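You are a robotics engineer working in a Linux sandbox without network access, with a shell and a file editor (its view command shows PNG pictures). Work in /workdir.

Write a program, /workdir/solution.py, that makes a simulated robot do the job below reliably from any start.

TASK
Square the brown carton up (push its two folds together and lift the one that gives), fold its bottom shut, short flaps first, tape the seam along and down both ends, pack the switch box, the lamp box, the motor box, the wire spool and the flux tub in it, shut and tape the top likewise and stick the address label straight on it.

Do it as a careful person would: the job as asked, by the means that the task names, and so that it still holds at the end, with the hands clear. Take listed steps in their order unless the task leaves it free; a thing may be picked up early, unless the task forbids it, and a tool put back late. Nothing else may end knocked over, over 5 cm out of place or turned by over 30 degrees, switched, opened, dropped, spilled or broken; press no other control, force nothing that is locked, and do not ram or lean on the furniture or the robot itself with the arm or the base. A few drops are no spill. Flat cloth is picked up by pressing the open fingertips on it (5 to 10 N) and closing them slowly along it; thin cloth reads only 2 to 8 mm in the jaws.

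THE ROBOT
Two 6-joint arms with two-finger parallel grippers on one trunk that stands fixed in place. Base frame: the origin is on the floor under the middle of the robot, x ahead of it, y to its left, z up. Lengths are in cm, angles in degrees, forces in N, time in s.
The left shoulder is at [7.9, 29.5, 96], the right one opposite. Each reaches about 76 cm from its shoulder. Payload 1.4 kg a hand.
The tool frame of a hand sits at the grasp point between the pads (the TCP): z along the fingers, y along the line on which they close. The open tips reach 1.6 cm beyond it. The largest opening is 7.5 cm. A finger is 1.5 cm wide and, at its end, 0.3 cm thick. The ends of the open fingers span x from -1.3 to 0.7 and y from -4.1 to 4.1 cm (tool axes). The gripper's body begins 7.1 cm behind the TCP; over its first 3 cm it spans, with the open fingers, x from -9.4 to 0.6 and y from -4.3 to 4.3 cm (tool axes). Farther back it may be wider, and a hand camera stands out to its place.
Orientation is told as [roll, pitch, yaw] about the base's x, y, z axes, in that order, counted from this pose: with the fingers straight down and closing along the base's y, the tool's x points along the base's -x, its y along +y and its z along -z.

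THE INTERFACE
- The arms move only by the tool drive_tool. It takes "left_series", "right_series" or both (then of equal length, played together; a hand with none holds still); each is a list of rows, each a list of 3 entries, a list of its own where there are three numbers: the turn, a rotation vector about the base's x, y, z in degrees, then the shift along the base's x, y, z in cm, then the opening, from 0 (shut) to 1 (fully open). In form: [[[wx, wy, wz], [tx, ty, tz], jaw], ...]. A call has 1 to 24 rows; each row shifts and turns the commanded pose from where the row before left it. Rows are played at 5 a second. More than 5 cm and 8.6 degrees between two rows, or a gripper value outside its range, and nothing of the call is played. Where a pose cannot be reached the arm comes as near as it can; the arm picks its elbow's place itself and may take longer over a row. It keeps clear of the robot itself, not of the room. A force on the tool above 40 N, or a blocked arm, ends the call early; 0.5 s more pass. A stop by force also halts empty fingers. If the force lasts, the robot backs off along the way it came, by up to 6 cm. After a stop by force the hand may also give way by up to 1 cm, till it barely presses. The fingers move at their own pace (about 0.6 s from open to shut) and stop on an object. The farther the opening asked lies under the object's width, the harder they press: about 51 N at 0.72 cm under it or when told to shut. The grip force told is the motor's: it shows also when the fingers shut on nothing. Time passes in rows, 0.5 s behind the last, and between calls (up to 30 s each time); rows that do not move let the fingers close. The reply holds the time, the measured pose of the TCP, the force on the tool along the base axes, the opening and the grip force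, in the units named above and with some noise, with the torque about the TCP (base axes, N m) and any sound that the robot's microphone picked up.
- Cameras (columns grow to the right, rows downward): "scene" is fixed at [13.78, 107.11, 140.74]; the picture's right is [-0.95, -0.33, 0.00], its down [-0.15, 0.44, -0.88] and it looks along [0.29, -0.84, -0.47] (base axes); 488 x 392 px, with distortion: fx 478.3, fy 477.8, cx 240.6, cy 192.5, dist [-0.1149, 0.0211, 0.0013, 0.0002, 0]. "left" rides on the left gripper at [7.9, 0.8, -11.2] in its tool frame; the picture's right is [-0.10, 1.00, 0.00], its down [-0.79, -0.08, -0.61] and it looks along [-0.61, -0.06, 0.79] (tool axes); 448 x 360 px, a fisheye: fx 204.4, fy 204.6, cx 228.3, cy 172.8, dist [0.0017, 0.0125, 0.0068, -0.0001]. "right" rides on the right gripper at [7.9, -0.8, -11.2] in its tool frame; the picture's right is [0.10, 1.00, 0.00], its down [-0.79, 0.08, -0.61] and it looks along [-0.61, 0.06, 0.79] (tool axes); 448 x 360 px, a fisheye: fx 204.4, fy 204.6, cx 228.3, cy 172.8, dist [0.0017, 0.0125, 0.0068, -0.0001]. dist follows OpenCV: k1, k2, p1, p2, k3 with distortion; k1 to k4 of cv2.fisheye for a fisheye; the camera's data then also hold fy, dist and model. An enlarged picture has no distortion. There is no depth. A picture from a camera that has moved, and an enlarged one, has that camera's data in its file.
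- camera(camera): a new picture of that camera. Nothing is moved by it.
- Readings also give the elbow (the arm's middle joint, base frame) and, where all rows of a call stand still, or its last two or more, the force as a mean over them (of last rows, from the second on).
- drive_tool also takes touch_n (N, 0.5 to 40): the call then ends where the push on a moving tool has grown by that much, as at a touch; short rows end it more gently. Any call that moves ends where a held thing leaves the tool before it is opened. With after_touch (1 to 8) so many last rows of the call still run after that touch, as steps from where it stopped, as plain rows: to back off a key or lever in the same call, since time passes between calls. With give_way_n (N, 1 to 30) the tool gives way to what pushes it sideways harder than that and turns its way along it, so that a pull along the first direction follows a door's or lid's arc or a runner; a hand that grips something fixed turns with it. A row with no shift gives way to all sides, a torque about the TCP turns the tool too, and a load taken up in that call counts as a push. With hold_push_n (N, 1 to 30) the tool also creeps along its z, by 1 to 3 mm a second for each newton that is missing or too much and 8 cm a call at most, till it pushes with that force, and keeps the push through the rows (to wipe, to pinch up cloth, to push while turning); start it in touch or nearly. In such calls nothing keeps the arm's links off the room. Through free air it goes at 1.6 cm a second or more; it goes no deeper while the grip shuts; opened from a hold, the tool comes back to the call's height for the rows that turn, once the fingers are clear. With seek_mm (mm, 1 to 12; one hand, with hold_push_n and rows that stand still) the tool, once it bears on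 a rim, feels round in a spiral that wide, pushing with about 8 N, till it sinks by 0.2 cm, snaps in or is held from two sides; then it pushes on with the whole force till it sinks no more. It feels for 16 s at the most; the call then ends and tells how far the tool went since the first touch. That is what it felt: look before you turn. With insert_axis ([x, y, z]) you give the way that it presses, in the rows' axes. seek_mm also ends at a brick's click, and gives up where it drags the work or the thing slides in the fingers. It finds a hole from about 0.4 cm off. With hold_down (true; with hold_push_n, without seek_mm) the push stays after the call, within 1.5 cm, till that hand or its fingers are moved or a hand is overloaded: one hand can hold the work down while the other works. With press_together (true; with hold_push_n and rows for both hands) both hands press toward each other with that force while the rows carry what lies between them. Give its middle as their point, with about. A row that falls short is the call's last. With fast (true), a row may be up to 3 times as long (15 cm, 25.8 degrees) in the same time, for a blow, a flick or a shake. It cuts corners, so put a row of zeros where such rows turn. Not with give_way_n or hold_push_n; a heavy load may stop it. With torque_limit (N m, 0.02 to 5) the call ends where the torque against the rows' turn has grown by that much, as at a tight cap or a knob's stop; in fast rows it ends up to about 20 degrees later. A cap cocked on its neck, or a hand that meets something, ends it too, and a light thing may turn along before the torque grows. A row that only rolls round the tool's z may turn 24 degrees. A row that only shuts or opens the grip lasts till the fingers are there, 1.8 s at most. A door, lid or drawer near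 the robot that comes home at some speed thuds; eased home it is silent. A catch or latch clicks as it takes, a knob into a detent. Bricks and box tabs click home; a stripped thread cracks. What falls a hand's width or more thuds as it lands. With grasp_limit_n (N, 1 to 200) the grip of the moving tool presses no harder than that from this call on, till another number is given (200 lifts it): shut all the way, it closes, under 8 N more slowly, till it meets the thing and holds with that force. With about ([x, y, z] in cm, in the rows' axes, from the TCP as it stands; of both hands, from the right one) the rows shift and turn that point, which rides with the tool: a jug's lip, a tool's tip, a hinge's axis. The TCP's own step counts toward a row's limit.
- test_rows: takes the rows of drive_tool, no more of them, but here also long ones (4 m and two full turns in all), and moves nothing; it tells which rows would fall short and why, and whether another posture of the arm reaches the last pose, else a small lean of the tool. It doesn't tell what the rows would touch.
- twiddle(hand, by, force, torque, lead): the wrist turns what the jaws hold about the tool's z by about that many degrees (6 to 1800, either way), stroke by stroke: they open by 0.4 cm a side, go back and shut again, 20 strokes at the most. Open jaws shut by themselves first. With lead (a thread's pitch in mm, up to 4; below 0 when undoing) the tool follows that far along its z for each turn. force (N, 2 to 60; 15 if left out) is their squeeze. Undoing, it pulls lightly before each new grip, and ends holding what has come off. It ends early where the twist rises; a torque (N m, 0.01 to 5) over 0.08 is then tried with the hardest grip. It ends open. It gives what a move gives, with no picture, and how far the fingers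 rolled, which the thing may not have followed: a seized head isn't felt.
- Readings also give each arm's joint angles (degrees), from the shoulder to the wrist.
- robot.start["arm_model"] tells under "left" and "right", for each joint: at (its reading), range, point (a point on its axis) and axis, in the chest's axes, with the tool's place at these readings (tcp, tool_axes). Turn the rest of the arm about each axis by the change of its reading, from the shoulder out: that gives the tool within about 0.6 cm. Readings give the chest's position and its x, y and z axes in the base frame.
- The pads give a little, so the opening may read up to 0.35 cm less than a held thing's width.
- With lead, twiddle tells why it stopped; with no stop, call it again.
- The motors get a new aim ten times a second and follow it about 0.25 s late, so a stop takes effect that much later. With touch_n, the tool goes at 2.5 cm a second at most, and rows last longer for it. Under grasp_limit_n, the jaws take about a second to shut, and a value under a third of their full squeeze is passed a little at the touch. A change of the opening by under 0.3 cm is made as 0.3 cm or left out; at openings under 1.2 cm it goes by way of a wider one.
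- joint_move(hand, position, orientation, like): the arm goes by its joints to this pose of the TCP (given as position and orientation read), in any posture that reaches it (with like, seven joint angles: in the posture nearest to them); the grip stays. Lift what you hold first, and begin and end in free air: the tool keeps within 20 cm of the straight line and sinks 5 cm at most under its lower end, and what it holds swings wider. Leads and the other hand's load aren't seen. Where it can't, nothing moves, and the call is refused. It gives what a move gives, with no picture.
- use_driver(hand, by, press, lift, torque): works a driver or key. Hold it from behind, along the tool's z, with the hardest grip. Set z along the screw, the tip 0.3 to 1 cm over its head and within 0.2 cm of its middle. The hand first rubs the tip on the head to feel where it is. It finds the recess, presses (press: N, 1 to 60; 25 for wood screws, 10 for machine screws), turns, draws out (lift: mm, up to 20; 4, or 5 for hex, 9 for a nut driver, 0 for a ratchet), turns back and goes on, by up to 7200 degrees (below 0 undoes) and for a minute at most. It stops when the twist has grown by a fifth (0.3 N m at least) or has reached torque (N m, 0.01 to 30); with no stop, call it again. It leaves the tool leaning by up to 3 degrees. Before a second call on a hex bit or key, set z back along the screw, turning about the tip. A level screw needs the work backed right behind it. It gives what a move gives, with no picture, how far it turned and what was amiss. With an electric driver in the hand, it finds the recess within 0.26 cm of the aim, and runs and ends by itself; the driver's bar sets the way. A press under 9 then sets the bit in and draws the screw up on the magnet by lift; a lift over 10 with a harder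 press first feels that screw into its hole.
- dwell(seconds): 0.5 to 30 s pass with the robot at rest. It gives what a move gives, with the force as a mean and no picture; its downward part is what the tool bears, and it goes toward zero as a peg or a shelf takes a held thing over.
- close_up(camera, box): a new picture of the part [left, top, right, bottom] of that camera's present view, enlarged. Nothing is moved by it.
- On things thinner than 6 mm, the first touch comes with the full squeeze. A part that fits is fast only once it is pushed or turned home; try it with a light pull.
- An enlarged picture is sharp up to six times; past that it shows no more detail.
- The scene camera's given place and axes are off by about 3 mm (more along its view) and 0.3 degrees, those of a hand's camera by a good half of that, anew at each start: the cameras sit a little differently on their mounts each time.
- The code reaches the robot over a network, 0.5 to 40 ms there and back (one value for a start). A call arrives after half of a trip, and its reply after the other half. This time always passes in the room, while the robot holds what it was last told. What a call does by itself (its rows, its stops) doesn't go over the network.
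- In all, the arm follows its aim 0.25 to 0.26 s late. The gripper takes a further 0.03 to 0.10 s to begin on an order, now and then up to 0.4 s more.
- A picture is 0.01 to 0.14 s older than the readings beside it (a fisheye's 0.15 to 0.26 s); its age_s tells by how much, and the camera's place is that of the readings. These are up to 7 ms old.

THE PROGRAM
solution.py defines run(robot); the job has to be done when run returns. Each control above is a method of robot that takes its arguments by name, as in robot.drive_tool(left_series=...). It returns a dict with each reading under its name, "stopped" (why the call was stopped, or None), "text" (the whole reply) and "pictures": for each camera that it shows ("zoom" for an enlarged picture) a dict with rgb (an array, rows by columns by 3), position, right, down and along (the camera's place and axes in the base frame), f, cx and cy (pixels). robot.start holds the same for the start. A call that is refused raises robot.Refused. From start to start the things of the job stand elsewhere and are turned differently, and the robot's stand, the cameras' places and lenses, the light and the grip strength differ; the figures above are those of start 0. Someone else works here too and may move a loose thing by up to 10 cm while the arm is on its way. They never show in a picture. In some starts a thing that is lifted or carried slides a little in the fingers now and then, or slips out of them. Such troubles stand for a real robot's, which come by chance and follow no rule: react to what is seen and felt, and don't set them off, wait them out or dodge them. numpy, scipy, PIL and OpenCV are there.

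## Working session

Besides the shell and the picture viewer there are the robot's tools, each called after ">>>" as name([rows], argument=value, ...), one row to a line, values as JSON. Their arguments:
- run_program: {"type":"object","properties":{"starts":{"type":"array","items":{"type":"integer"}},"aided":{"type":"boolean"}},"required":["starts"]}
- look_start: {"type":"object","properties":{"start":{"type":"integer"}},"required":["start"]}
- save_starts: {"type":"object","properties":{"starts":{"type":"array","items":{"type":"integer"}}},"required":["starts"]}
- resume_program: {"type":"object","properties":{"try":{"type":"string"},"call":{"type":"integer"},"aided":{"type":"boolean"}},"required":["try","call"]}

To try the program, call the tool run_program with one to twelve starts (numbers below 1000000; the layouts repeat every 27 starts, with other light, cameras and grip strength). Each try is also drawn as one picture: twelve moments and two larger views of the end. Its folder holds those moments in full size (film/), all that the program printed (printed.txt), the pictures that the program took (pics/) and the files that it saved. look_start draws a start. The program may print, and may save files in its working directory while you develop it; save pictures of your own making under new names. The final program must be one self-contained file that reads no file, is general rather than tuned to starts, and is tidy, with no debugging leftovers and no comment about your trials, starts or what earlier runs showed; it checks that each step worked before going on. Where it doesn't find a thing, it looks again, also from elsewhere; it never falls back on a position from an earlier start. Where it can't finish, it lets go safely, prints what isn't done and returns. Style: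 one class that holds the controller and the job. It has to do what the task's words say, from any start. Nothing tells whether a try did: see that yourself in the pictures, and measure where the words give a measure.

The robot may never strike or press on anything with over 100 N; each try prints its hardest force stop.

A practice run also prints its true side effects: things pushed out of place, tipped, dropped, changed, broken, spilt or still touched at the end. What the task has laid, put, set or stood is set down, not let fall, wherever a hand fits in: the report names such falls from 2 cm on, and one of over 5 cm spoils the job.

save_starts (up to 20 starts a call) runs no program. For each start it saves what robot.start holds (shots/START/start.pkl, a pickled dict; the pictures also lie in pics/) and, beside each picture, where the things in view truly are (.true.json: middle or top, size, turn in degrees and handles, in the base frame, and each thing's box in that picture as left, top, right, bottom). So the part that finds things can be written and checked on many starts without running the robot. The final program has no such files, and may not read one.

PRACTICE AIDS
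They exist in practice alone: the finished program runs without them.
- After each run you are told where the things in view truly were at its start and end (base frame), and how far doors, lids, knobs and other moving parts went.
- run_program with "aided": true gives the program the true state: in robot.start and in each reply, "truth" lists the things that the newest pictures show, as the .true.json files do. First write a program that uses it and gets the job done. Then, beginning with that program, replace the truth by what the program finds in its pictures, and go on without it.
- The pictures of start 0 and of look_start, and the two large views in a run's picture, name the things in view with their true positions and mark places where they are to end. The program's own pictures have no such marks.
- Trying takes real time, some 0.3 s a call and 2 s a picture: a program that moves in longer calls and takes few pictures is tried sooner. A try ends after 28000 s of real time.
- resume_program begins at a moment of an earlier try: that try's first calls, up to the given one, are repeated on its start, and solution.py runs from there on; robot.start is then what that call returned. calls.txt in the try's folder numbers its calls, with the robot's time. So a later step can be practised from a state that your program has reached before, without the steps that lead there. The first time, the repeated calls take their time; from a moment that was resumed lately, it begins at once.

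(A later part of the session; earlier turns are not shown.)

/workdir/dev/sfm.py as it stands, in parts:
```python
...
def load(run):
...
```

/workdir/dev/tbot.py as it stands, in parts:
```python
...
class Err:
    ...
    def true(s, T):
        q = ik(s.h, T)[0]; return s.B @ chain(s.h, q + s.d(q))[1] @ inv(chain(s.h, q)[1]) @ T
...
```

View /workdir/m.png

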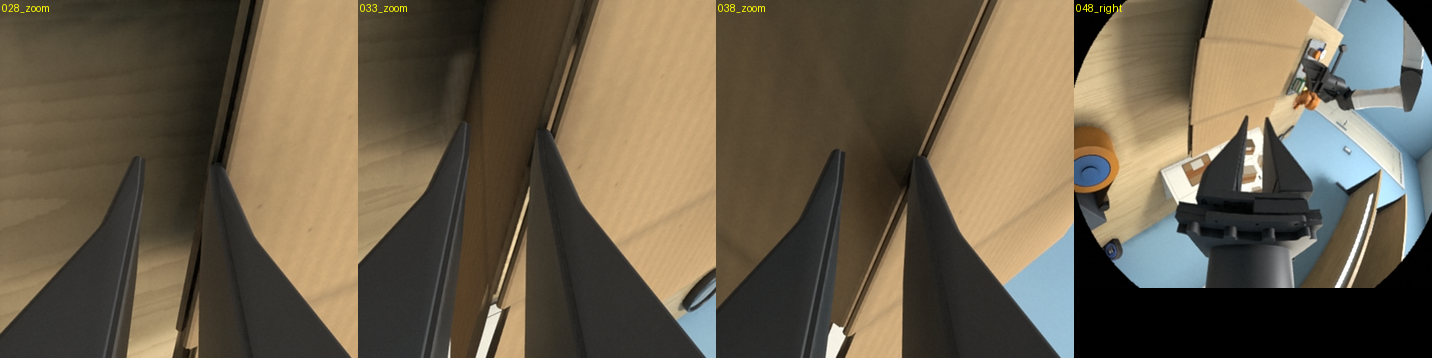

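```bash
cd /workdir; ls; ls dev; cat solution.py; cat dev/base.py
```

```text
dev
lay.py
lock
m.png
mont.py
pics
runs
shots
solution.py
start0
t.py
t2.py
__pycache__
base.py
bot.py
sfm.py
tbot.py
import sys; sys.path.insert(0,'/workdir/dev')
from tbot import *
def ang(b):
    t={t['name']:t for t in b.now['truth']}; w=[180-v['now'] if 'back' in k else v['now'] for k,v in t.items() if 'wall' in k]
    return '%.1f/%s'%(w[0] if w else -1,t.get('brown carton',{}).get('tilt'))
def run(robot):
    b=TBot(robot,1); b.see([42,8,76],50)
    gL,wL,gR,wR=26,0,22,1.5
    p,yaw=b.T('brown carton'); K=pose([p[0],p[1],74],rot(Z,yaw)); k=lambda *a: app(K,a)
    RL=rpy(-gL,0,yaw+90); RR=rpy(gR,0,yaw+90); oL=(-.15,-wL/2-.15,1.85); oR=(-.15,wR/2+.15,1.85)
    b.mv(left=tip(k(-11.8,0,4),RL,oL),right=tip(k(26.8,0,4),RR,oR),jaws={'left':wL/7.5,'right':wR/7.5},verbose=False)
    b.mv(left=[tip(k(-11.8,0,-.7),RL,oL),tip(k(-9.8,0,-.7),RL,oL)],right=[tip(k(26.8,0,-.5),RR,oR),tip(k(24.6,0,-.5),RR,oR)],step=.5,hold=1,verbose=False)
    PL=app(b.tat('left'),oL); PR=app(b.tat('right'),oR); e=K[:3,0]
    def push(F,th):
        t=np.radians(th); sh=e*np.clip((th-30)/60,0,1)*6; A=PL+sh; C=PR+sh-e*15*(1-np.cos(t))+Z*15*np.sin(t); u=unit(A+Z*.3-C)
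        RL=rpy(-gL-np.clip(th-60,0,60)*.55,0,yaw+90); RR=rpy(gR+min(th,90)*.3,-min(th,90)*.15,yaw+90)
        b.mv(left=loaded('left',tip(A,RL,oL),-u*F*[1,1,0]-Z*(3+.1*F),A),right=loaded('right',tip(C,RR,oR),u*F-Z*2*(th==0),C),step=.8,hold=0,verbose=False)
        print(F,th,ang(b),(app(b.tat('left'),oL)-A).round(1),(app(b.tat('right'),oR)-C).round(1),b.F('left'),b.F('right'),b.now['stopped'] or '')
        if th in (30,60,105): zoom_on(b,'right',C,8)
    for F,th in ((8,0),(20,0),(20,6),(20,10),(18,15),(15,22),(12,30),(9,45),(7,60),(6,75),(5,90),(4,105),(4,115)): push(F,th)
    b.rel('right',-b.tat('right')[:3,2]*7,step=1,verbose=False); print(ang(b)); b.rel('right',[0,-8,3],verbose=False); print(ang(b)); b.rel('left',[0,8,6],verbose=False)
    for i in range(2): b.take(robot.dwell(seconds=10)); walls(b)
    b.cam('right')
import numpy as np, cv2
from scipy.spatial.transform import Rotation as Rot
np.set_printoptions(precision=2, suppress=True, linewidth=200)
R0 = np.diag([-1.0, 1.0, -1.0])
X, Y, Z = np.eye(3)
def rot(axis, deg):
    axis = np.asarray(axis, float)
    return Rot.from_rotvec(axis / np.linalg.norm(axis) * np.radians(deg)).as_matrix()
def rpy(r, p, y):
    return Rot.from_euler('xyz', [r, p, y], degrees=True).as_matrix() @ R0
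def to_rpy(R):
    return Rot.from_matrix(R[:3, :3] @ R0).as_euler('xyz', degrees=True)
def pose(p, R=np.eye(3)):
    T = np.eye(4); T[:3, :3] = R; T[:3, 3] = p
    return T
def inv(T):
    return pose(-T[:3, :3].T @ T[:3, 3], T[:3, :3].T)
def rvec(R):
    return np.degrees(Rot.from_matrix(R[:3, :3]).as_rotvec())
def rmat(v):
    return Rot.from_rotvec(np.radians(v)).as_matrix()
def unit(v):
    v = np.asarray(v, float); return v / np.linalg.norm(v)
def app(T, p):
    return np.asarray(p, float) @ T[:3, :3].T + T[:3, 3]
def blend(A, B, s):
    return pose(A[:3, 3] + s * (B[:3, 3] - A[:3, 3]), rmat(s * rvec(B[:3, :3] @ A[:3, :3].T)) @ A[:3, :3])
def shifted(T, d):
    return pose(T[:3, 3] + np.asarray(d, float), T[:3, :3])
def tool(z, y):
    """orientation with fingers along z and closing (about) along y"""
    z = unit(z); x = unit(np.cross(y, z)); return np.column_stack([x, np.cross(z, x), z])

class Kin:
    def __init__(s, model, chest=(0, 0, 96.0)):
        idx = [0, 1, 3, 4, 5, 6]
        s.at = np.array(model['at'])[idx]; s.rng = np.array(model['range'])[idx]
        s.pt = np.array(model['point'])[idx] + chest; s.ax = np.array([unit(a) for a in np.array(model['axis'])[idx]])
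        u, _, v = np.linalg.svd(np.array(model['tool_axes']).T)
        s.T0 = pose(np.array(model['tcp']) + chest, u @ v)
    def frames(s, q):
        T = np.eye(4); out = []
        for i in range(6):
            R = rmat(s.ax[i] * (q[i] - s.at[i]))
            T = T @ pose(s.pt[i] - R @ s.pt[i], R); out.append(T)
        return out
    def fk(s, q):
        return s.frames(q)[-1] @ s.T0
    def jac(s, q):
        F = s.frames(q); T = F[-1] @ s.T0; J = np.zeros((6, 6))
        for i in range(6):
            a = F[i][:3, :3] @ s.ax[i]; p = app(F[i], s.pt[i])
            J[:3, i] = np.cross(a, T[:3, 3] - p) * np.pi / 180; J[3:, i] = a
        return T, J
    def ik(s, T, q0=None):
        q = np.array(s.at if q0 is None else q0, float); w = np.array([1, 1, 1, .3, .3, .3])
        for _ in range(60):
            C, J = s.jac(q)
            e = np.r_[T[:3, 3] - C[:3, 3], rvec(T[:3, :3] @ C[:3, :3].T)] * w
            if np.linalg.norm(e) < 1e-3: break
            J = J * w[:, None]
            dq = np.linalg.solve(J.T @ J + 1e-4 * np.eye(6), J.T @ e)
            q = np.clip(q + dq * min(1, 20 / np.abs(dq).max()), s.rng[:, 0], s.rng[:, 1])
        return q, np.linalg.norm(e)

class Cam:
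    def __init__(s, d, T=None):
        s.rgb = d.get('rgb'); s.f = d['f']; s.fy = d.get('fy', d['f']); s.cx = d['cx']; s.cy = d['cy']
        s.model = d.get('model'); s.dist = np.array(d.get('dist', [0] * 5), float)
        if T is None:
            u, _, v = np.linalg.svd(np.column_stack([d['right'], d['down'], d['along']]))
            T = pose(d['position'], u @ v)
        s.T = T
    def project(s, P):
        p = app(inv(s.T), P); k = s.dist
        if s.model == 'fisheye':
            r = np.hypot(p[..., 0], p[..., 1]) + 1e-9; t = np.arctan2(r, p[..., 2]); t2 = t * t
            g = t * (1 + t2 * (k[0] + t2 * (k[1] + t2 * (k[2] + t2 * k[3])))) / r
            x, y = p[..., 0] * g, p[..., 1] * g
        else:
            z = np.maximum(p[..., 2], 1e-3); x, y = p[..., 0] / z, p[..., 1] / z
            if s.model == 'radial':
                r2 = np.minimum(x * x + y * y, 1.2); g = 1 + r2 * (k[0] + r2 * (k[1] + r2 * k[4]))
                x, y = x * g + 2 * k[2] * x * y + k[3] * (r2 + 2 * x * x), y * g + k[2] * (r2 + 2 * y * y) + 2 * k[3] * x * y
        return np.stack([s.f * x + s.cx, s.fy * y + s.cy], -1)
    def rays(s, uv):
        uv = np.asarray(uv, float); x = (uv[..., 0] - s.cx) / s.f; y = (uv[..., 1] - s.cy) / s.fy; k = s.dist
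        if s.model == 'fisheye':
            rd = np.hypot(x, y) + 1e-9; t = rd.copy()
            for _ in range(12):
                t2 = t * t
                t = t - (t * (1 + t2 * (k[0] + t2 * (k[1] + t2 * (k[2] + t2 * k[3])))) - rd) / (1 + t2 * (3 * k[0] + t2 * (5 * k[1] + t2 * (7 * k[2] + t2 * 9 * k[3]))))
            d = np.stack([x / rd * np.sin(t), y / rd * np.sin(t), np.cos(t)], -1)
        else:
            if s.model == 'radial':
                x0, y0 = x, y
                for _ in range(12):
                    r2 = x * x + y * y; g = 1 + r2 * (k[0] + r2 * (k[1] + r2 * k[4]))
                    x, y = (x0 - 2 * k[2] * x * y - k[3] * (r2 + 2 * x * x)) / g, (y0 - k[2] * (r2 + 2 * y * y) - 2 * k[3] * x * y) / g
            d = np.stack([x, y, np.ones_like(x)], -1); d /= np.linalg.norm(d, axis=-1, keepdims=True)
        return d @ s.T[:3, :3].T
    def on_plane(s, uv, z):
        d = s.rays(uv); o = s.T[:3, 3]
        return o + d * ((z - o[2]) / d[..., 2])[..., None]
    def ortho(s, x0, x1, y0, y1, z, res=0.2):
        xs = np.arange(x1, x0, -res); ys = np.arange(y1, y0, -res)
        P = np.stack(np.broadcast_arrays(xs[:, None], ys[None, :], z), -1)
        uv = s.project(P).astype(np.float32)
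        return cv2.remap(s.rgb, uv[..., 0], uv[..., 1], cv2.INTER_LINEAR)
def load_cam(png):
    import json
    from PIL import Image
    d = json.load(open(png[:-4] + '.json')); d['rgb'] = np.array(Image.open(png).convert('RGB'))
    return Cam(d)

LIM = np.array([[-148, 173], [-88, 118], [2, 175], [-88, 88], [2, 178], [-118, 118]], float)
L1, L2, L3, BEND = 26.4, 25.22, 7.41, 13.75
WRIST = np.array([-4.4, 0, -16.62])
SIDE = {'left': 1, 'right': -1}
def chain(h, q):
    """points along the arm (shoulder, elbow, wrist pitch, wrist) and the tool pose"""
    sg = SIDE[h]; Rb = rot(Z, -sg * q[0])
    P0 = np.array([6, 30 * sg, 96.0]) + Rb @ [2, 0, 0]
    P1 = P0 + Rb @ rot(Y, q[1]) @ Z * L1
    P2 = P1 + Rb @ rot(Y, q[1] + q[2] - BEND) @ Z * L2
    Rd = Rb @ rot(Y, q[1] + q[2] + q[3])
    P3 = P2 + Rd @ Z * L3
    R = Rd @ rot(X, -sg * (q[4] - 90)) @ rot(Z, -sg * q[5])
    return np.array([P0, P1, P2, P3]), pose(P3 - R @ WRIST, R)
def ik(h, T):
    """joint angles and the margin (deg) to the nearest limit; negative when out of reach"""
    sg = SIDE[h]; R = T[:3, :3]; W = T[:3, 3] + R @ WRIST - [6, 30 * sg, 96.0]
    az = np.arctan2(W[1], W[0]); c, s = np.cos(az), np.sin(az)
    M = np.array([[c, s, 0], [-s, c, 0], [0, 0, 1]]) @ R
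    pitch = np.arctan2(M[0, 2], M[2, 2])
    if pitch < -1: pitch += 2 * np.pi
    side = -np.arcsin(np.clip(M[1, 2], -1, 1)); roll = np.arctan2(M[1, 0], M[1, 1])
    r = np.hypot(W[0], W[1]) - 2 - L3 * np.sin(pitch); z = W[2] - L3 * np.cos(pitch); D = np.hypot(r, z)
    e = np.arccos(np.clip((D * D - L1 * L1 - L2 * L2) / (2 * L1 * L2), -1, 1))
    a2 = np.arctan2(r, z) - np.arctan2(L2 * np.sin(e), L1 + L2 * np.cos(e))
    q = np.degrees([-sg * az, a2, e, 0, -sg * side, -sg * roll]) + [0, 0, BEND, 0, 90, 0]
    q[3] = np.degrees(pitch) - q[1] - q[2]
    return q, min(np.min(q - LIM[:, 0]), np.min(LIM[:, 1] - q), 4 * (L1 + L2 - D))
def torques(h, q):
    P, T = chain(h, q); sg = SIDE[h]; n = rot(Z, -sg * q[0]) @ Y
    ms = [((P[0] + P[1]) / 2, 1.2), ((P[1] + P[2]) / 2, 1.0), ((P[2] + P[3]) / 2, .45), (app(T, [-4, 0, -11]), 1.1)]
    t = np.zeros(6)
    for j in (1, 2, 3): t[j] = sum(np.cross(p - P[j - 1], [0, 0, -m * .098]) @ n for p, m in ms[j - 1:])
    a5 = -sg * np.cross(n, unit(P[3] - P[2])); t[4] = np.cross(ms[3][0] - P[3], [0, 0, -1.1 * .098]) @ a5
    return t
def jac(h, q):
    """rows: joints; columns: TCP shift (cm/rad) and turn"""
    P, T = chain(h, q); sg = SIDE[h]; n = rot(Z, -sg * q[0]) @ Y
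    axes = [-sg * Z, n, n, n, -sg * np.cross(n, unit(P[3] - P[2])), -sg * T[:3, 2]]
    pts = [np.array([6, 30 * sg, 96.0]), P[0], P[1], P[2], P[3], P[3]]
    return np.array([np.r_[np.cross(a, T[:3, 3] - p), a] for a, p in zip(axes, pts)])
```

```bash
cd /workdir; cat dev/bot.py; cat dev/tbot.py; cat mont.py
```

```text
from base import *
import pickle
H = ('left', 'right')
class Bot:
    def __init__(s, robot):
        s.r = robot; s.now = dict(robot.start); s.truth = {}; s.n = 0
        s.kin = {h: Kin(pickle.load(open('/workdir/shots/0/start.pkl', 'rb'))['arm_model'][h]) for h in H}
        s.take(robot.start, count=False)
        s.cmd = {h: s.at(h) for h in H}
        s.jaw = {h: min(1.0, s.now[h + '_width'] / 7.5) if s.now[h + '_gripper_force'] < 5 else 0.0 for h in H}
    def take(s, r, count=True):
        s.n += count
        s.now.update(r)
        for t in r.get('truth', []) or []: s.truth[t['name']] = t
        return r
    def at(s, h):
        return pose(s.now[h + '_position'], rpy(*s.now[h + '_orientation']))
    def q(s, h):
        return np.array(s.now[h + '_joint angles'])[[0, 1, 3, 4, 5, 6]]
    def F(s, h):
        return np.array(s.now[h + '_contact_force'])
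    def show(s, tag='', hands=H):
        for h in hands:
            A = s.at(h); C = s.cmd[h]
            print('#%d t%.1f' % (s.n, s.now['time_s']), tag, h[0], 'p', A[:3, 3].round(1), 'rpy', to_rpy(A).round(0), 'err', (A[:3, 3] - C[:3, 3]).round(1), rvec(A[:3, :3] @ C[:3, :3].T).round(1), 'F', s.F(h), 'w', s.now[h + '_width'], s.now['stopped'] or '')
    def path(s, left=None, right=None, jaws=None, step=3.0, turn=7.0, hold=0, verbose=True, **kw):
        """lists of poses (equal length) for each hand"""
        ways = {h: w if isinstance(w, list) else [w] for h, w in (('left', left), ('right', right)) if w is not None}
        jaws = jaws or {}
        for h in jaws:
            s.jaw[h] = jaws[h]
            if h not in ways: ways[h] = [s.cmd[h]] * max([1] + [len(w) for w in ways.values()])
        N = max(len(w) for w in ways.values())
        seq = {h: [s.cmd[h]] for h in ways}
        for k in range(N):
            tgt = {h: w[min(k, len(w) - 1)] for h, w in ways.items()}; frm = {h: seq[h][-1] for h in ways}
            n = max(1, *[int(np.ceil(max(np.linalg.norm(tgt[h][:3, 3] - frm[h][:3, 3]) / step, np.linalg.norm(rvec(tgt[h][:3, :3] @ frm[h][:3, :3].T)) / turn) - 1e-6)) for h in ways])
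            for h in ways: seq[h] += [blend(frm[h], tgt[h], (i + 1) / n) for i in range(n)]
        for h in ways: seq[h] += [seq[h][-1]] * hold
        M = len(next(iter(seq.values()))) - 1
        for a in range(0, M, 24):
            b = min(M, a + 24)
            args = {h + '_series': [[rvec(q[i + 1][:3, :3] @ q[i][:3, :3].T).tolist(), (q[i + 1][:3, 3] - q[i][:3, 3]).tolist(), float(s.jaw[h])] for i in range(a, b)] for h, q in seq.items()}
            r = s.take(s.r.drive_tool(**args, **kw))
            for h in ways: s.cmd[h] = seq[h][b]
            if getattr(s, 'loud', 0): print(r['text'][:1500].split('truth')[0])
            short = [l for l in r['text'].split('\n') if 'out of reach' in l]
            if short:
                print('   SHORT', short); k = a + int(short[0].split('row ')[1].split()[0].strip(',;:'))
                for h in ways: s.cmd[h] = s.at(h) if any(l.startswith(h) for l in short) else seq[h][k]
                break
            if r['stopped']:
                for h in ways: s.cmd[h] = s.at(h)
                break
        if verbose: s.show(hands=list(ways))
        return r
    def go(s, h, T, jaw=None, **kw):
        return s.path(**{h: T}, jaws=None if jaw is None else {h: jaw}, **kw)
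    def grip(s, h, jaw, **kw):
        return s.path(jaws={h: jaw}, hold=3, **kw)
    def pic(s, c):
        r = s.take(s.r.camera(camera=c)); return Cam(r['pictures'][c])
    def zoom(s, c, box):
        r = s.take(s.r.close_up(camera=c, box=[float(b) for b in box])); return Cam(r['pictures']['zoom'])
    def watch(s, p, size=40.0):
        """enlarged scene picture round a point"""
        if not hasattr(s, 'scene'):
            s.scene = Cam(s.r.start['pictures']['scene']) if 'scene' in s.r.start.get('pictures', {}) else s.pic('scene')
        u, v = s.scene.project(np.array(p, float)); d = np.linalg.norm(s.scene.T[:3, 3] - p)
        w = min(244, s.scene.f * size / d / 2); hh = w * 392 / 488
        u = np.clip(u, w, 488 - w); v = np.clip(v, hh, 392 - hh)
        return s.zoom('scene', [u - w, v - hh, u + w, v + hh])
    def T(s, name):
        t = s.truth[name]; return np.array(t['centre']), t['yaw']
    def joint_way(s, h, T):
        a = ik(h, s.cmd[h])[0]; b, m = ik(h, T)
        assert m > 0, (h, b, m)
        n = int(np.abs(b - a).max() / 4) + 1
        return [chain(h, a + (b - a) * (i + 1) / n)[1] for i in range(n)]
    def swing(s, h, T, **kw):
        return s.path(**{h: s.joint_way(h, T)}, step=4.5, turn=8, **kw)
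from bot import *
import os, time
class Err:
    """true pose <-> read pose"""
    def __init__(s, h, x):
        k = 0 if h == 'left' else 6; s.h = h
        s.off = x[k:k + 6]; s.comp = np.array([0, .045, 0, .3, .3, 0]); s.off = s.off + np.array([0, 0, 5.4 * x[14], 0, 0, 0]); s.play = np.array([0, 0, 0, .09, .1, 0])
        g = x[48 + k:54 + k]; B = pose([6, 30 * SIDE[h], 90]); s.B = B @ pose(g[:3], rmat(g[3:])) @ inv(B)
        e = x[30 + k:36 + k]; s.mount = pose(e[:3], rmat(e[3:]))
    def d(s, q):
        t = torques(s.h, q); return s.off + s.comp * t + s.play * np.tanh(t / .05)
    def true(s, T):
        q = ik(s.h, T)[0]; return s.B @ chain(s.h, q + s.d(q))[1] @ inv(chain(s.h, q)[1]) @ T
    def read(s, T):
        U = inv(s.B) @ T; q = ik(s.h, U)[0]; return chain(s.h, q - s.d(q))[1] @ inv(chain(s.h, q)[1]) @ U
def variant():
    for k in range(99):
        try:
            os.close(os.open('/workdir/lock/%d' % k, os.O_CREAT | os.O_EXCL)); print('variant', k); return k
        except FileExistsError: pass
class TBot(Bot):
    def __init__(s, robot, start=1):
        Bot.__init__(s, robot)
        x = pickle.load(open('/workdir/runs/007_start%d/T2.pkl' % start, 'rb'))[0]
        s.err = {h: Err(h, x) for h in H}; s.log = []
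    def tat(s, h): return s.err[h].true(s.at(h))
    def tcmd(s, h): return s.err[h].true(s.cmd[h])
    def show(s, tag='', hands=H):
        for h in hands:
            A = s.tat(h); C = s.tcmd(h)
            print('#%d t%.0f' % (s.n, s.now['time_s']), tag, h[0], A[:3, 3].round(1), to_rpy(A).round(0), 'e', (A[:3, 3] - C[:3, 3]).round(1), rvec(A[:3, :3] @ C[:3, :3].T).round(0), 'F', s.F(h), 'w', s.now[h + '_width'], s.now['stopped'] or '')
    def mv(s, left=None, right=None, **kw):
        w = {h: [s.err[h].read(T) for T in (v if isinstance(v, list) else [v])] for h, v in (('left', left), ('right', right)) if v is not None}
        for h in w:
            for T in w[h]:
                q, m = ik(h, T)
                if m < 0: print('UNREACHABLE', h, T[:3, 3], to_rpy(T), q.round(0), round(m, 1)); break
        return s.path(**w, **kw)
    def sw(s, left=None, right=None, **kw):
        w = {h: s.joint_way(h, s.err[h].read(v)) for h, v in (('left', left), ('right', right)) if v is not None}
        return s.path(**w, step=4.5, turn=8, **kw)
    def rel(s, h, d, **kw): return s.mv(**{h: shifted(s.tcmd(h), d)}, **kw)
    def cam(s, h, box=None):
        c = s.pic(h) if box is None else s.zoom(h, box)
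        c.T = s.tat(h) @ inv(s.at(h)) @ c.T @ s.err[h].mount
        s.log.append((h, c, s.tat(h), dict(s.truth))); return c
    def see(s, p, size=45):
        c = s.watch(np.array(p, float), size); s.log.append(('scene', c, {h: s.tat(h) for h in H}, dict(s.truth))); return c
    def save(s): pickle.dump(s.log, open('log.pkl', 'wb'))
    def carton(s):
        t = {k: v for k, v in ((t['name'], t) for t in s.now.get('truth', []))}
        c = t.get('brown carton', {})
        print('   carton', c.get('centre'), c.get('yaw'), c.get('tilt'), ' '.join('%s=%.0f' % (''.join(w[0] for w in k.split()[2:]), v['now']) for k, v in sorted(t.items()) if 'now' in v))
def tip(p, R, off=(-0.3, 0, 1.6)):
    return pose(np.asarray(p, float) - R @ np.asarray(off, float), R)
ROLLER = np.array([14.1, -5.0, 0])
def grasp_in_gun(alpha, gx=-7.5, gz=-0.5, flip=False):
    a = np.radians(alpha)
    return pose([gx, -1.85, gz], tool([np.cos(a), 0, -np.sin(a)], -Y if flip else Y))
def gun_at(p, u, up, beta):
    """gun pose with the roller's middle at p, travelling along u on a face with normal up, handle leaning ahead by beta"""
    b = np.radians(beta); n = -up * np.cos(b) - u * np.sin(b); a = np.cross(up, u)
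    R = np.column_stack([n, np.cross(a, n), a]); return pose(p - R @ ROLLER, R)
def settle(b, h, T, tol=.15, n=3):
    for _ in range(n):
        A = b.tat(h); d = T[:3, 3] - A[:3, 3]; r = rvec(T[:3, :3] @ A[:3, :3].T)
        if np.linalg.norm(d) < tol and np.linalg.norm(r) < .7: break
        C = b.tcmd(h); b.mv(**{h: pose(C[:3, 3] + np.clip(d, -1, 1), rmat(np.clip(r, -4, 4)) @ C[:3, :3])}, verbose=False)
    print('   settled', h, (b.tat(h)[:3, 3] - T[:3, 3]).round(2))
def look_pose(h, eye, target):
    """a reachable tool pose whose camera at eye looks at target"""
    sg = SIDE[h]; M = pose([7.9, .8 * sg, -11.2], np.column_stack([unit([-.1 * sg, 1, 0]), np.cross(unit([-.61, -.06 * sg, .79]), unit([-.1 * sg, 1, 0])), unit([-.61, -.06 * sg, .79])]))
    u, _, v = np.linalg.svd(M[:3, :3]); M[:3, :3] = u @ v
    d = unit(np.array(target, float) - eye); best = None
    for a in range(0, 360, 10):
        for up in (15, 25):
            T = pose(eye, rot(d, a) @ tool(d, np.cross(d, Z) + 1e-3) @ rot(X, -up)) @ inv(M); m = min(ik(h, T)[1], 3 * (min(app(T, [[0, 0, 2], [-10, 0, -6], [-14, 0, -17]])[:, 2]) - 80))
            if best is None or m > best[0]: best = (m, T)
    return best[1]
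def gun_pose(b):
    p, yaw = b.T('blue tape gun'); return pose(p, rot(Z, yaw))
def zoom_on(b, h, p, size):
    c = b.cam(h); u, v = c.project(np.array(p, float)); w = min(150, c.f * size / np.linalg.norm(c.T[:3, 3] - p) / 2); hh = w * .8
    u = np.clip(u, w, 448 - w); v = np.clip(v, hh, 360 - hh)
    return b.cam(h, [u - w, v - hh, u + w, v + hh])
KQ = np.array([80, 80, 80, 10, 10, 10.])
def loaded(h, T, f, at=None):
    """command that holds the tool at T while it exerts f (N) at the point at"""
    q = ik(h, T)[0]; f = np.asarray(f, float); w = np.r_[f, np.zeros(3) if at is None else np.cross(at - T[:3, 3], f)]
    return chain(h, q + np.degrees(jac(h, q) @ w / 100 / KQ))[1]
def rec(b):
    if not hasattr(b, 'data'): b.data = []
    for h in H: b.data.append((h, b.at(h), b.cmd[h], b.F(h), np.array(b.now[h + '_wrist_torque'])))
    pickle.dump(b.data, open('data.pkl', 'wb'))
def walls(b):
    t = {t['name']: t for t in b.now.get('truth', [])}; c = t.get('brown carton', {})
    print('   carton', c.get('centre'), c.get('yaw'), c.get('tilt'), ' '.join('%s=%.1f' % (''.join(w[0] for w in k.split()[2:]), v['now']) for k, v in sorted(t.items()) if 'now' in v))
import sys,glob
from PIL import Image, ImageDraw
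def mont(fs,cols=3,out='/workdir/m.png',scale=1.0,label=True):
    ims=[Image.open(f).convert('RGB') for f in fs]
    if scale!=1: ims=[i.resize((int(i.size[0]*scale),int(i.size[1]*scale)),Image.LANCZOS) for i in ims]
    W=max(i.size[0] for i in ims);H=max(i.size[1] for i in ims)
    cols=min(cols,len(ims))
    m=Image.new('RGB',(W*cols,H*((len(ims)+cols-1)//cols)))
    for k,im in enumerate(ims):
        if label: ImageDraw.Draw(im).text((2,2),fs[k].split('/')[-1][:-4],fill=(255,255,0))
        m.paste(im,((k%cols)*W,(k//cols)*H))
    m.save(out)
if __name__=='__main__':
    cols=int(sys.argv[1]); sc=float(sys.argv[2])
    mont(sys.argv[3:],cols,scale=sc)
```

View /workdir/start0/pics/000_scene.png

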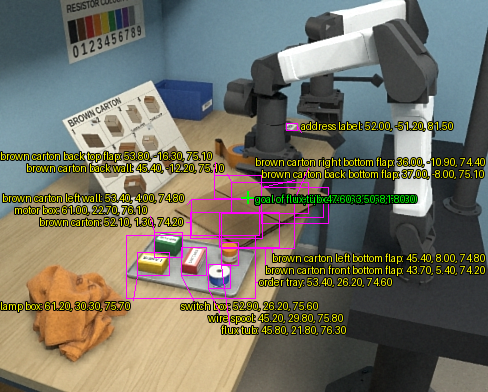

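```bash
cd /workdir; python3 -c "
import json
d=json.load(open('shots/1/pics/000_scene.true.json'))
for t in d['things']: print(t)
print([k for k in d])
"; ls runs/026_start1 runs/026_start1/film; cat runs/026_start1/printed.txt; cat lay.py; python3 lay.py
```

```text
{'name': 'brown carton', 'centre': [52.3, 15.6, 74.2], 'size': [21.0, 11.1, 0.4], 'yaw': -91.0, 'tilt': 0, 'foot_top_z': [74.0, 74.3], 'box': [159, 248, 211, 252]}
{'name': 'switch box', 'centre': [48.6, 40.3, 75.6], 'size': [7.0, 3.6, 2.4], 'yaw': -82.0, 'tilt': 0, 'foot_top_z': [74.4, 76.8], 'box': [183, 274, 205, 311]}
{'name': 'brown carton inside', 'top': [47.3, 15.6, 81.8], 'size': [19.8, 13.8], 'yaw': -91.0}
{'name': 'lamp box', 'centre': [56.7, 44.7, 75.7], 'size': [6.0, 3.8, 2.6], 'yaw': 7.0, 'tilt': 0, 'foot_top_z': [74.4, 77.0], 'box': [125, 295, 163, 323]}
{'name': 'motor box', 'centre': [56.8, 37.1, 76.1], 'size': [5.6, 4.0, 3.4], 'yaw': 2.0, 'tilt': 0, 'foot_top_z': [74.4, 77.8], 'box': [134, 264, 169, 292]}
{'name': 'wire spool', 'centre': [40.8, 43.7, 75.8], 'size': [4.6, 4.4, 2.8], 'yaw': 95.0, 'tilt': 0, 'foot_top_z': [74.4, 77.2], 'box': [222, 290, 249, 321]}
{'name': 'flux tub', 'centre': [41.6, 35.7, 76.3], 'size': [3.8, 3.8, 3.8], 'yaw': -85.0, 'tilt': 0, 'foot_top_z': [74.4, 78.2], 'box': [222, 260, 241, 287]}
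{'name': 'address label', 'centre': [60.3, -36.1, 81.5], 'size': [5.6, 9.0, 0.0], 'yaw': -87.0, 'tilt': 0, 'foot_top_z': [81.4, 81.6], 'box': [172, 120, 199, 126]}
{'name': 'brown carton back bottom flap', 'centre': [42.8, 0.7, 75.1], 'handles': [[39.7, -2.7, 75.1]], 'moves': 'turns', 'axis': [-0.01, -1.0, 0.0], 'pivot': [46.6, 0.6, 75.1], 'now': 0.0, 'shut_open': [90.0, 0.0], 'box': [215, 173, 247, 211]}
{'name': 'brown carton front bottom flap', 'centre': [42.9, 15.7, 74.2], 'handles': [[40.0, 19.1, 74.2]], 'moves': 'turns', 'axis': [0.01, 1.0, 0.0], 'pivot': [46.7, 15.6, 74.2], 'now': 0.0, 'shut_open': [90.0, 0.0], 'box': [210, 211, 246, 252]}
{'name': 'brown carton left bottom flap', 'centre': [43.3, 18.7, 74.8], 'handles': [[40.3, 16.3, 74.9]], 'moves': 'turns', 'axis': [-0.01, -1.0, 0.03], 'pivot': [47.1, 18.6, 74.8], 'now': 0.0, 'shut_open': [90.0, 0.0], 'box': [208, 211, 244, 250]}
{'name': 'brown carton back wall', 'centre': [52.1, 0.6, 75.1], 'moves': 'turns', 'axis': [-1.0, 0.01, 0.0], 'pivot': [52.0, -9.9, 74.9], 'now': 178.0, 'shut_open': [90.0, 0.0], 'box': [171, 172, 221, 211]}
{'name': 'brown carton left wall', 'centre': [52.3, 18.6, 74.8], 'moves': 'turns', 'axis': [-1.0, 0.01, 0.0], 'pivot': [52.2, 11.1, 74.9], 'now': 2.0, 'shut_open': [90.0, 0.0], 'box': [160, 210, 214, 250]}
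{'name': 'order tray', 'centre': [49.1, 40.3, 74.6], 'size': [17.0, 26.0, 1.2], 'yaw': -85.0, 'tilt': 0, 'foot_top_z': [74.0, 75.2], 'box': [111, 262, 265, 337]}
{'name': 'blue tape gun', 'centre': [51.7, -18.1, 76.9], 'size': [30.7, 12.5, 5.8], 'yaw': 11.0, 'tilt': 0, 'foot_top_z': [74.0, 79.8], 'handles': [[42.9, -21.7, 76.9]], 'box': [155, 144, 254, 172]}
{'name': 'brown carton back top flap', 'centre': [61.5, 0.5, 75.1], 'handles': [[64.5, 0.5, 75.1]], 'moves': 'turns', 'axis': [0.01, 1.0, 0.0], 'pivot': [57.7, 0.5, 75.1], 'now': 0.0, 'shut_open': [90.0, 0.0], 'box': [141, 172, 183, 210]}
['time_s', 'things']
runs/026_start1:
calls.txt
film
film.png
pics
printed.txt
solution.py

runs/026_start1/film:
00_17s.png
01_18s.png
02_18s.png
03_24s.png
04_29s.png
05_35s.png
06_35s.png
07_40s.png
08_55s.png
09_65s.png
10_65s.png
11_66s.png
8 0 2.0/0 [-0.1 -0.4  0. ] [-0.1  0.4  0.1] [1.6 8.3 2. ] [ 3.2 -5.4 -0.2] 
20 0 2.0/0 [-0.2 -0.7  0.1] [-0.4  0.8  0.2] [ 2.5 18.7  3.2] [ -5.7 -18.7   2.1] 
20 6 8.0/0 [-0.2 -0.7  0.1] [-0.3  0.8  0.3] [-0.4 17.2  4.5] [  6.7 -15.5  -0.1] 
20 10 12.9/0 [-0.2 -0.7  0.1] [-0.3  0.9  0.5] [ 0.2 18.1  4.5] [  5.2 -16.2   1.5] 
18 15 16.2/0 [-0.2 -0.7  0.1] [-0.1  0.8  0.1] [ 4.6 16.3  3.6] [  2.  -15.    0.9] 
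15 22 24.6/0 [-0.2 -0.6  0.1] [-0.   0.8  0.3] [ 0.1 12.   4.7] [ -4.6 -13.8   2.5] 
12 30 32.3/0 [-0.2 -0.5  0.1] [-0.1  0.8  0.3] [-3.2  9.8  3. ] [ 7.9 -8.3  2.3] 
9 45 43.1/1 [0.  0.4 0. ] [-0.3  0.9 -0. ] [ 1.6 10.   4.2] [ 5.2 -2.7  0.5] 
7 60 52.9/1 [ 0.2  1.2 -0. ] [-0.5  0.5 -0.5] [ 2.1 11.1  6.9] [ 0.  -4.2 -1.1] 
6 75 69.9/0 [0.3 1.1 0.1] [-0.4  0.3 -0.5] [2.7 7.5 3.6] [ 3.9 -2.9  1.4] 
5 90 81.6/1 [0.5 1.8 0.1] [-0.3  0.1 -0.2] [-4.7  3.5  2.1] [-1.  -3.9  2.9] 
4 105 99.3/1 [0.5 1.2 0.1] [-0.4  0.2  0.3] [-1.2  5.7  5.2] [-2.7 -3.6  1.9] 
4 115 110.7/1 [0.5 0.9 0.2] [-0.4  0.3  0.5] [-0.8  3.3  4.4] [-1.6 -2.2  2. ] 
59.1/0
48.2/0
   carton [43.5, 12.2, 74.2] -92.0 0 bbf=0.0 btf=0.0 bw=132.2 lbf=0.0 ltf=0.0 lw=47.8 rbf=0.0 rtf=0.0 rw=47.8
   carton [43.5, 12.2, 74.2] -92.0 0 bbf=0.0 btf=0.0 bw=132.2 lbf=0.0 ltf=0.0 lw=47.8 rbf=0.0 rtf=0.0 rw=47.8
import json,pickle
allnames=set()
for s in range(27):
    th={}
    for c in ['scene','left','right']:
        for t in json.load(open(f'shots/{s}/pics/000_{c}.true.json'))['things']: th[t['name']]=t
    allnames|=set(th)
    d=pickle.load(open(f'shots/{s}/start.pkl','rb'))
    def f(n):
        t=th.get(n)
        if not t: return '-'.ljust(18)
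        return ('%.0f,%.0f/%.0f'%(t['centre'][0],t['centre'][1],t['yaw'])).ljust(14)
    print(s,'C',f('brown carton'),'G',f('blue tape gun'),'L',f('address label'),'S',f('switch box'),'cam',d['pictures']['scene']['position'].round(0),int(d['pictures']['scene']['f']),'LH',[round(x) for x in d['left_position']],'RH',[round(x) for x in d['right_position']])
print(allnames)
0 C 52,1/-116      G -                  L 52,-51/-97     S 53,26/-85      cam [ 14. 107. 141.] 478 LH [32, 23, 96] RH [27, -6, 99]
1 C 52,16/-91      G 52,-18/11      L 60,-36/-87     S 49,40/-82      cam [ 39.  94. 127.] 396 LH [25, 30, 101] RH [27, 1, 96]
2 C 46,21/-77      G 48,-14/0       L 49,-31/-85     S 42,47/110      cam [-20.  74. 109.] 478 LH [27, 41, 99] RH [27, 4, 96]
3 C 51,15/-77      G 48,-19/13      L 49,-37/-108    S 49,41/-85      cam [-31. 115. 117.] 478 LH [18, 53, 101] RH [27, 0, 96]
4 C 43,7/-98       G -                  L 47,-45/-87     S 41,32/-86      cam [  5.  91. 107.] 478 LH [20, 52, 96] RH [27, -2, 96]
5 C 41,3/8         G -                  L 49,-49/-75     S 44,30/-84      cam [ -0.  34. 218.] 478 LH [28, 57, 96] RH [27, -6, 96]
6 C 50,11/-59      G 52,-26/1       L 47,-42/-119    S 49,37/-95      cam [-43. 109. 122.] 478 LH [24, 60, 96] RH [27, -2, 96]
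7 C 39,4/-106      G -                  L 48,-52/-92     S 38,26/-87      cam [-22. 161. 132.] 478 LH [22, 50, 100] RH [27, -6, 96]
8 C 40,19/-78      G 38,-14/-4      L 41,-38/-69     S 39,41/-87      cam [-21. 120. 131.] 478 LH [33, 36, 101] RH [27, 3, 96]
9 C 52,11/-93      G 55,-22/-3      L 54,-43/-57     S 54,36/-87      cam [ -9.  88. 109.] 478 LH [20, 52, 99] RH [27, -2, 99]
10 C 53,18/-102     G 54,-16/8       L 58,-36/-71     S 50,41/-85      cam [  0. 128. 128.] 478 LH [18, 53, 102] RH [27, 0, 96]
11 C 52,18/-100     G 53,-16/5       L 50,-39/-68     S 49,41/-84      cam [-15. 125. 120.] 478 LH [17, 54, 98] RH [27, 1, 96]
12 C 48,16/-91      G 49,-17/1       L 58,-34/-87     S 50,40/-87      cam [ -1. 116. 138.] 478 LH [29, 34, 98] RH [27, 1, 96]
13 C 54,24/-96      G 52,-12/8       L 54,-32/-70     S 54,46/-89      cam [ 11. 129. 140.] 478 LH [16, 54, 99] RH [27, 5, 98]
14 C 41,13/-93      G 40,-22/0       L 42,-44/-65     S 40,36/-87      cam [-31. 106. 136.] 478 LH [31, 34, 96] RH [31, -37, 95]
15 C 53,16/-87      G 53,-16/4       L 52,-38/-73     S 43,42/174      cam [  9.  90. 125.] 478 LH [29, 36, 99] RH [27, -2, 96]
16 C -                  G 50,-27/2       L 55,-42/-103    S 48,36/-81      cam [-132.  109.  179.] 478 LH [20, 52, 100] RH [27, 0, 96]
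17 C 40,13/-90      G 40,-21/4       L 45,-40/-118    S 40,36/-87      cam [-35. 149. 127.] 478 LH [29, 38, 96] RH [27, 2, 96]
18 C 53,15/-100     G -                  L 57,-41/-101    S 53,36/-87      cam [  7.  78. 122.] 478 LH [32, 31, 96] RH [27, -1, 96]
19 C -                  G 42,-16/0       L 48,-33/-90     S 44,40/-87      cam [ 25.   0. 179.] 407 LH [34, 42, 96] RH [27, 2, 96]
20 C 42,6/-92       G -                  L 44,-46/-113    S 44,30/-87      cam [-10.  88. 111.] 478 LH [26, 59, 96] RH [27, -5, 96]
21 C 53,24/-74      G 48,-11/7       L 55,-30/-109    S 43,50/2        cam [ 21. 106. 120.] 446 LH [19, 63, 96] RH [27, 3, 96]
22 C 52,16/-88      G 55,-18/7       L 64,-36/-100    S 54,40/-87      cam [  3.  85. 105.] 474 LH [28, 34, 102] RH [27, 0, 96]
23 C 48,24/-90      G 52,-11/17      L 60,-30/-123    S 50,46/-87      cam [ 30. 110. 117.] 478 LH [19, 62, 96] RH [27, 4, 96]
24 C 53,18/-95      G 49,-19/1       L 61,-37/-85     S 48,42/-91      cam [-19.  88. 113.] 478 LH [21, 62, 96] RH [27, 2, 96]
25 C 47,22/-90      G 48,-11/4       L 48,-34/-64     S 46,45/-73      cam [-46. 100. 143.] 478 LH [19, 63, 96] RH [27, 1, 96]
26 C 53,13/-100     G 50,-22/14      L 59,-40/-93     S 46,37/-82      cam [ 25. 108. 109.] 441 LH [23, 60, 96] RH [27, -3, 96]
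{'wire spool', 'motor box', 'label feeder', 'brown carton', 'brown carton inside', 'order tray', 'brown carton front top flap', 'brown carton right bottom flap', 'brown carton front bottom flap', 'brown carton back wall', 'brown carton back top flap', 'switch box', 'address label', 'brown carton back bottom flap', 'brown carton left bottom flap', 'blue tape gun', 'brown carton left wall', 'brown carton left top flap', 'lamp box', 'orange t-shirt', 'flux tub'}
```

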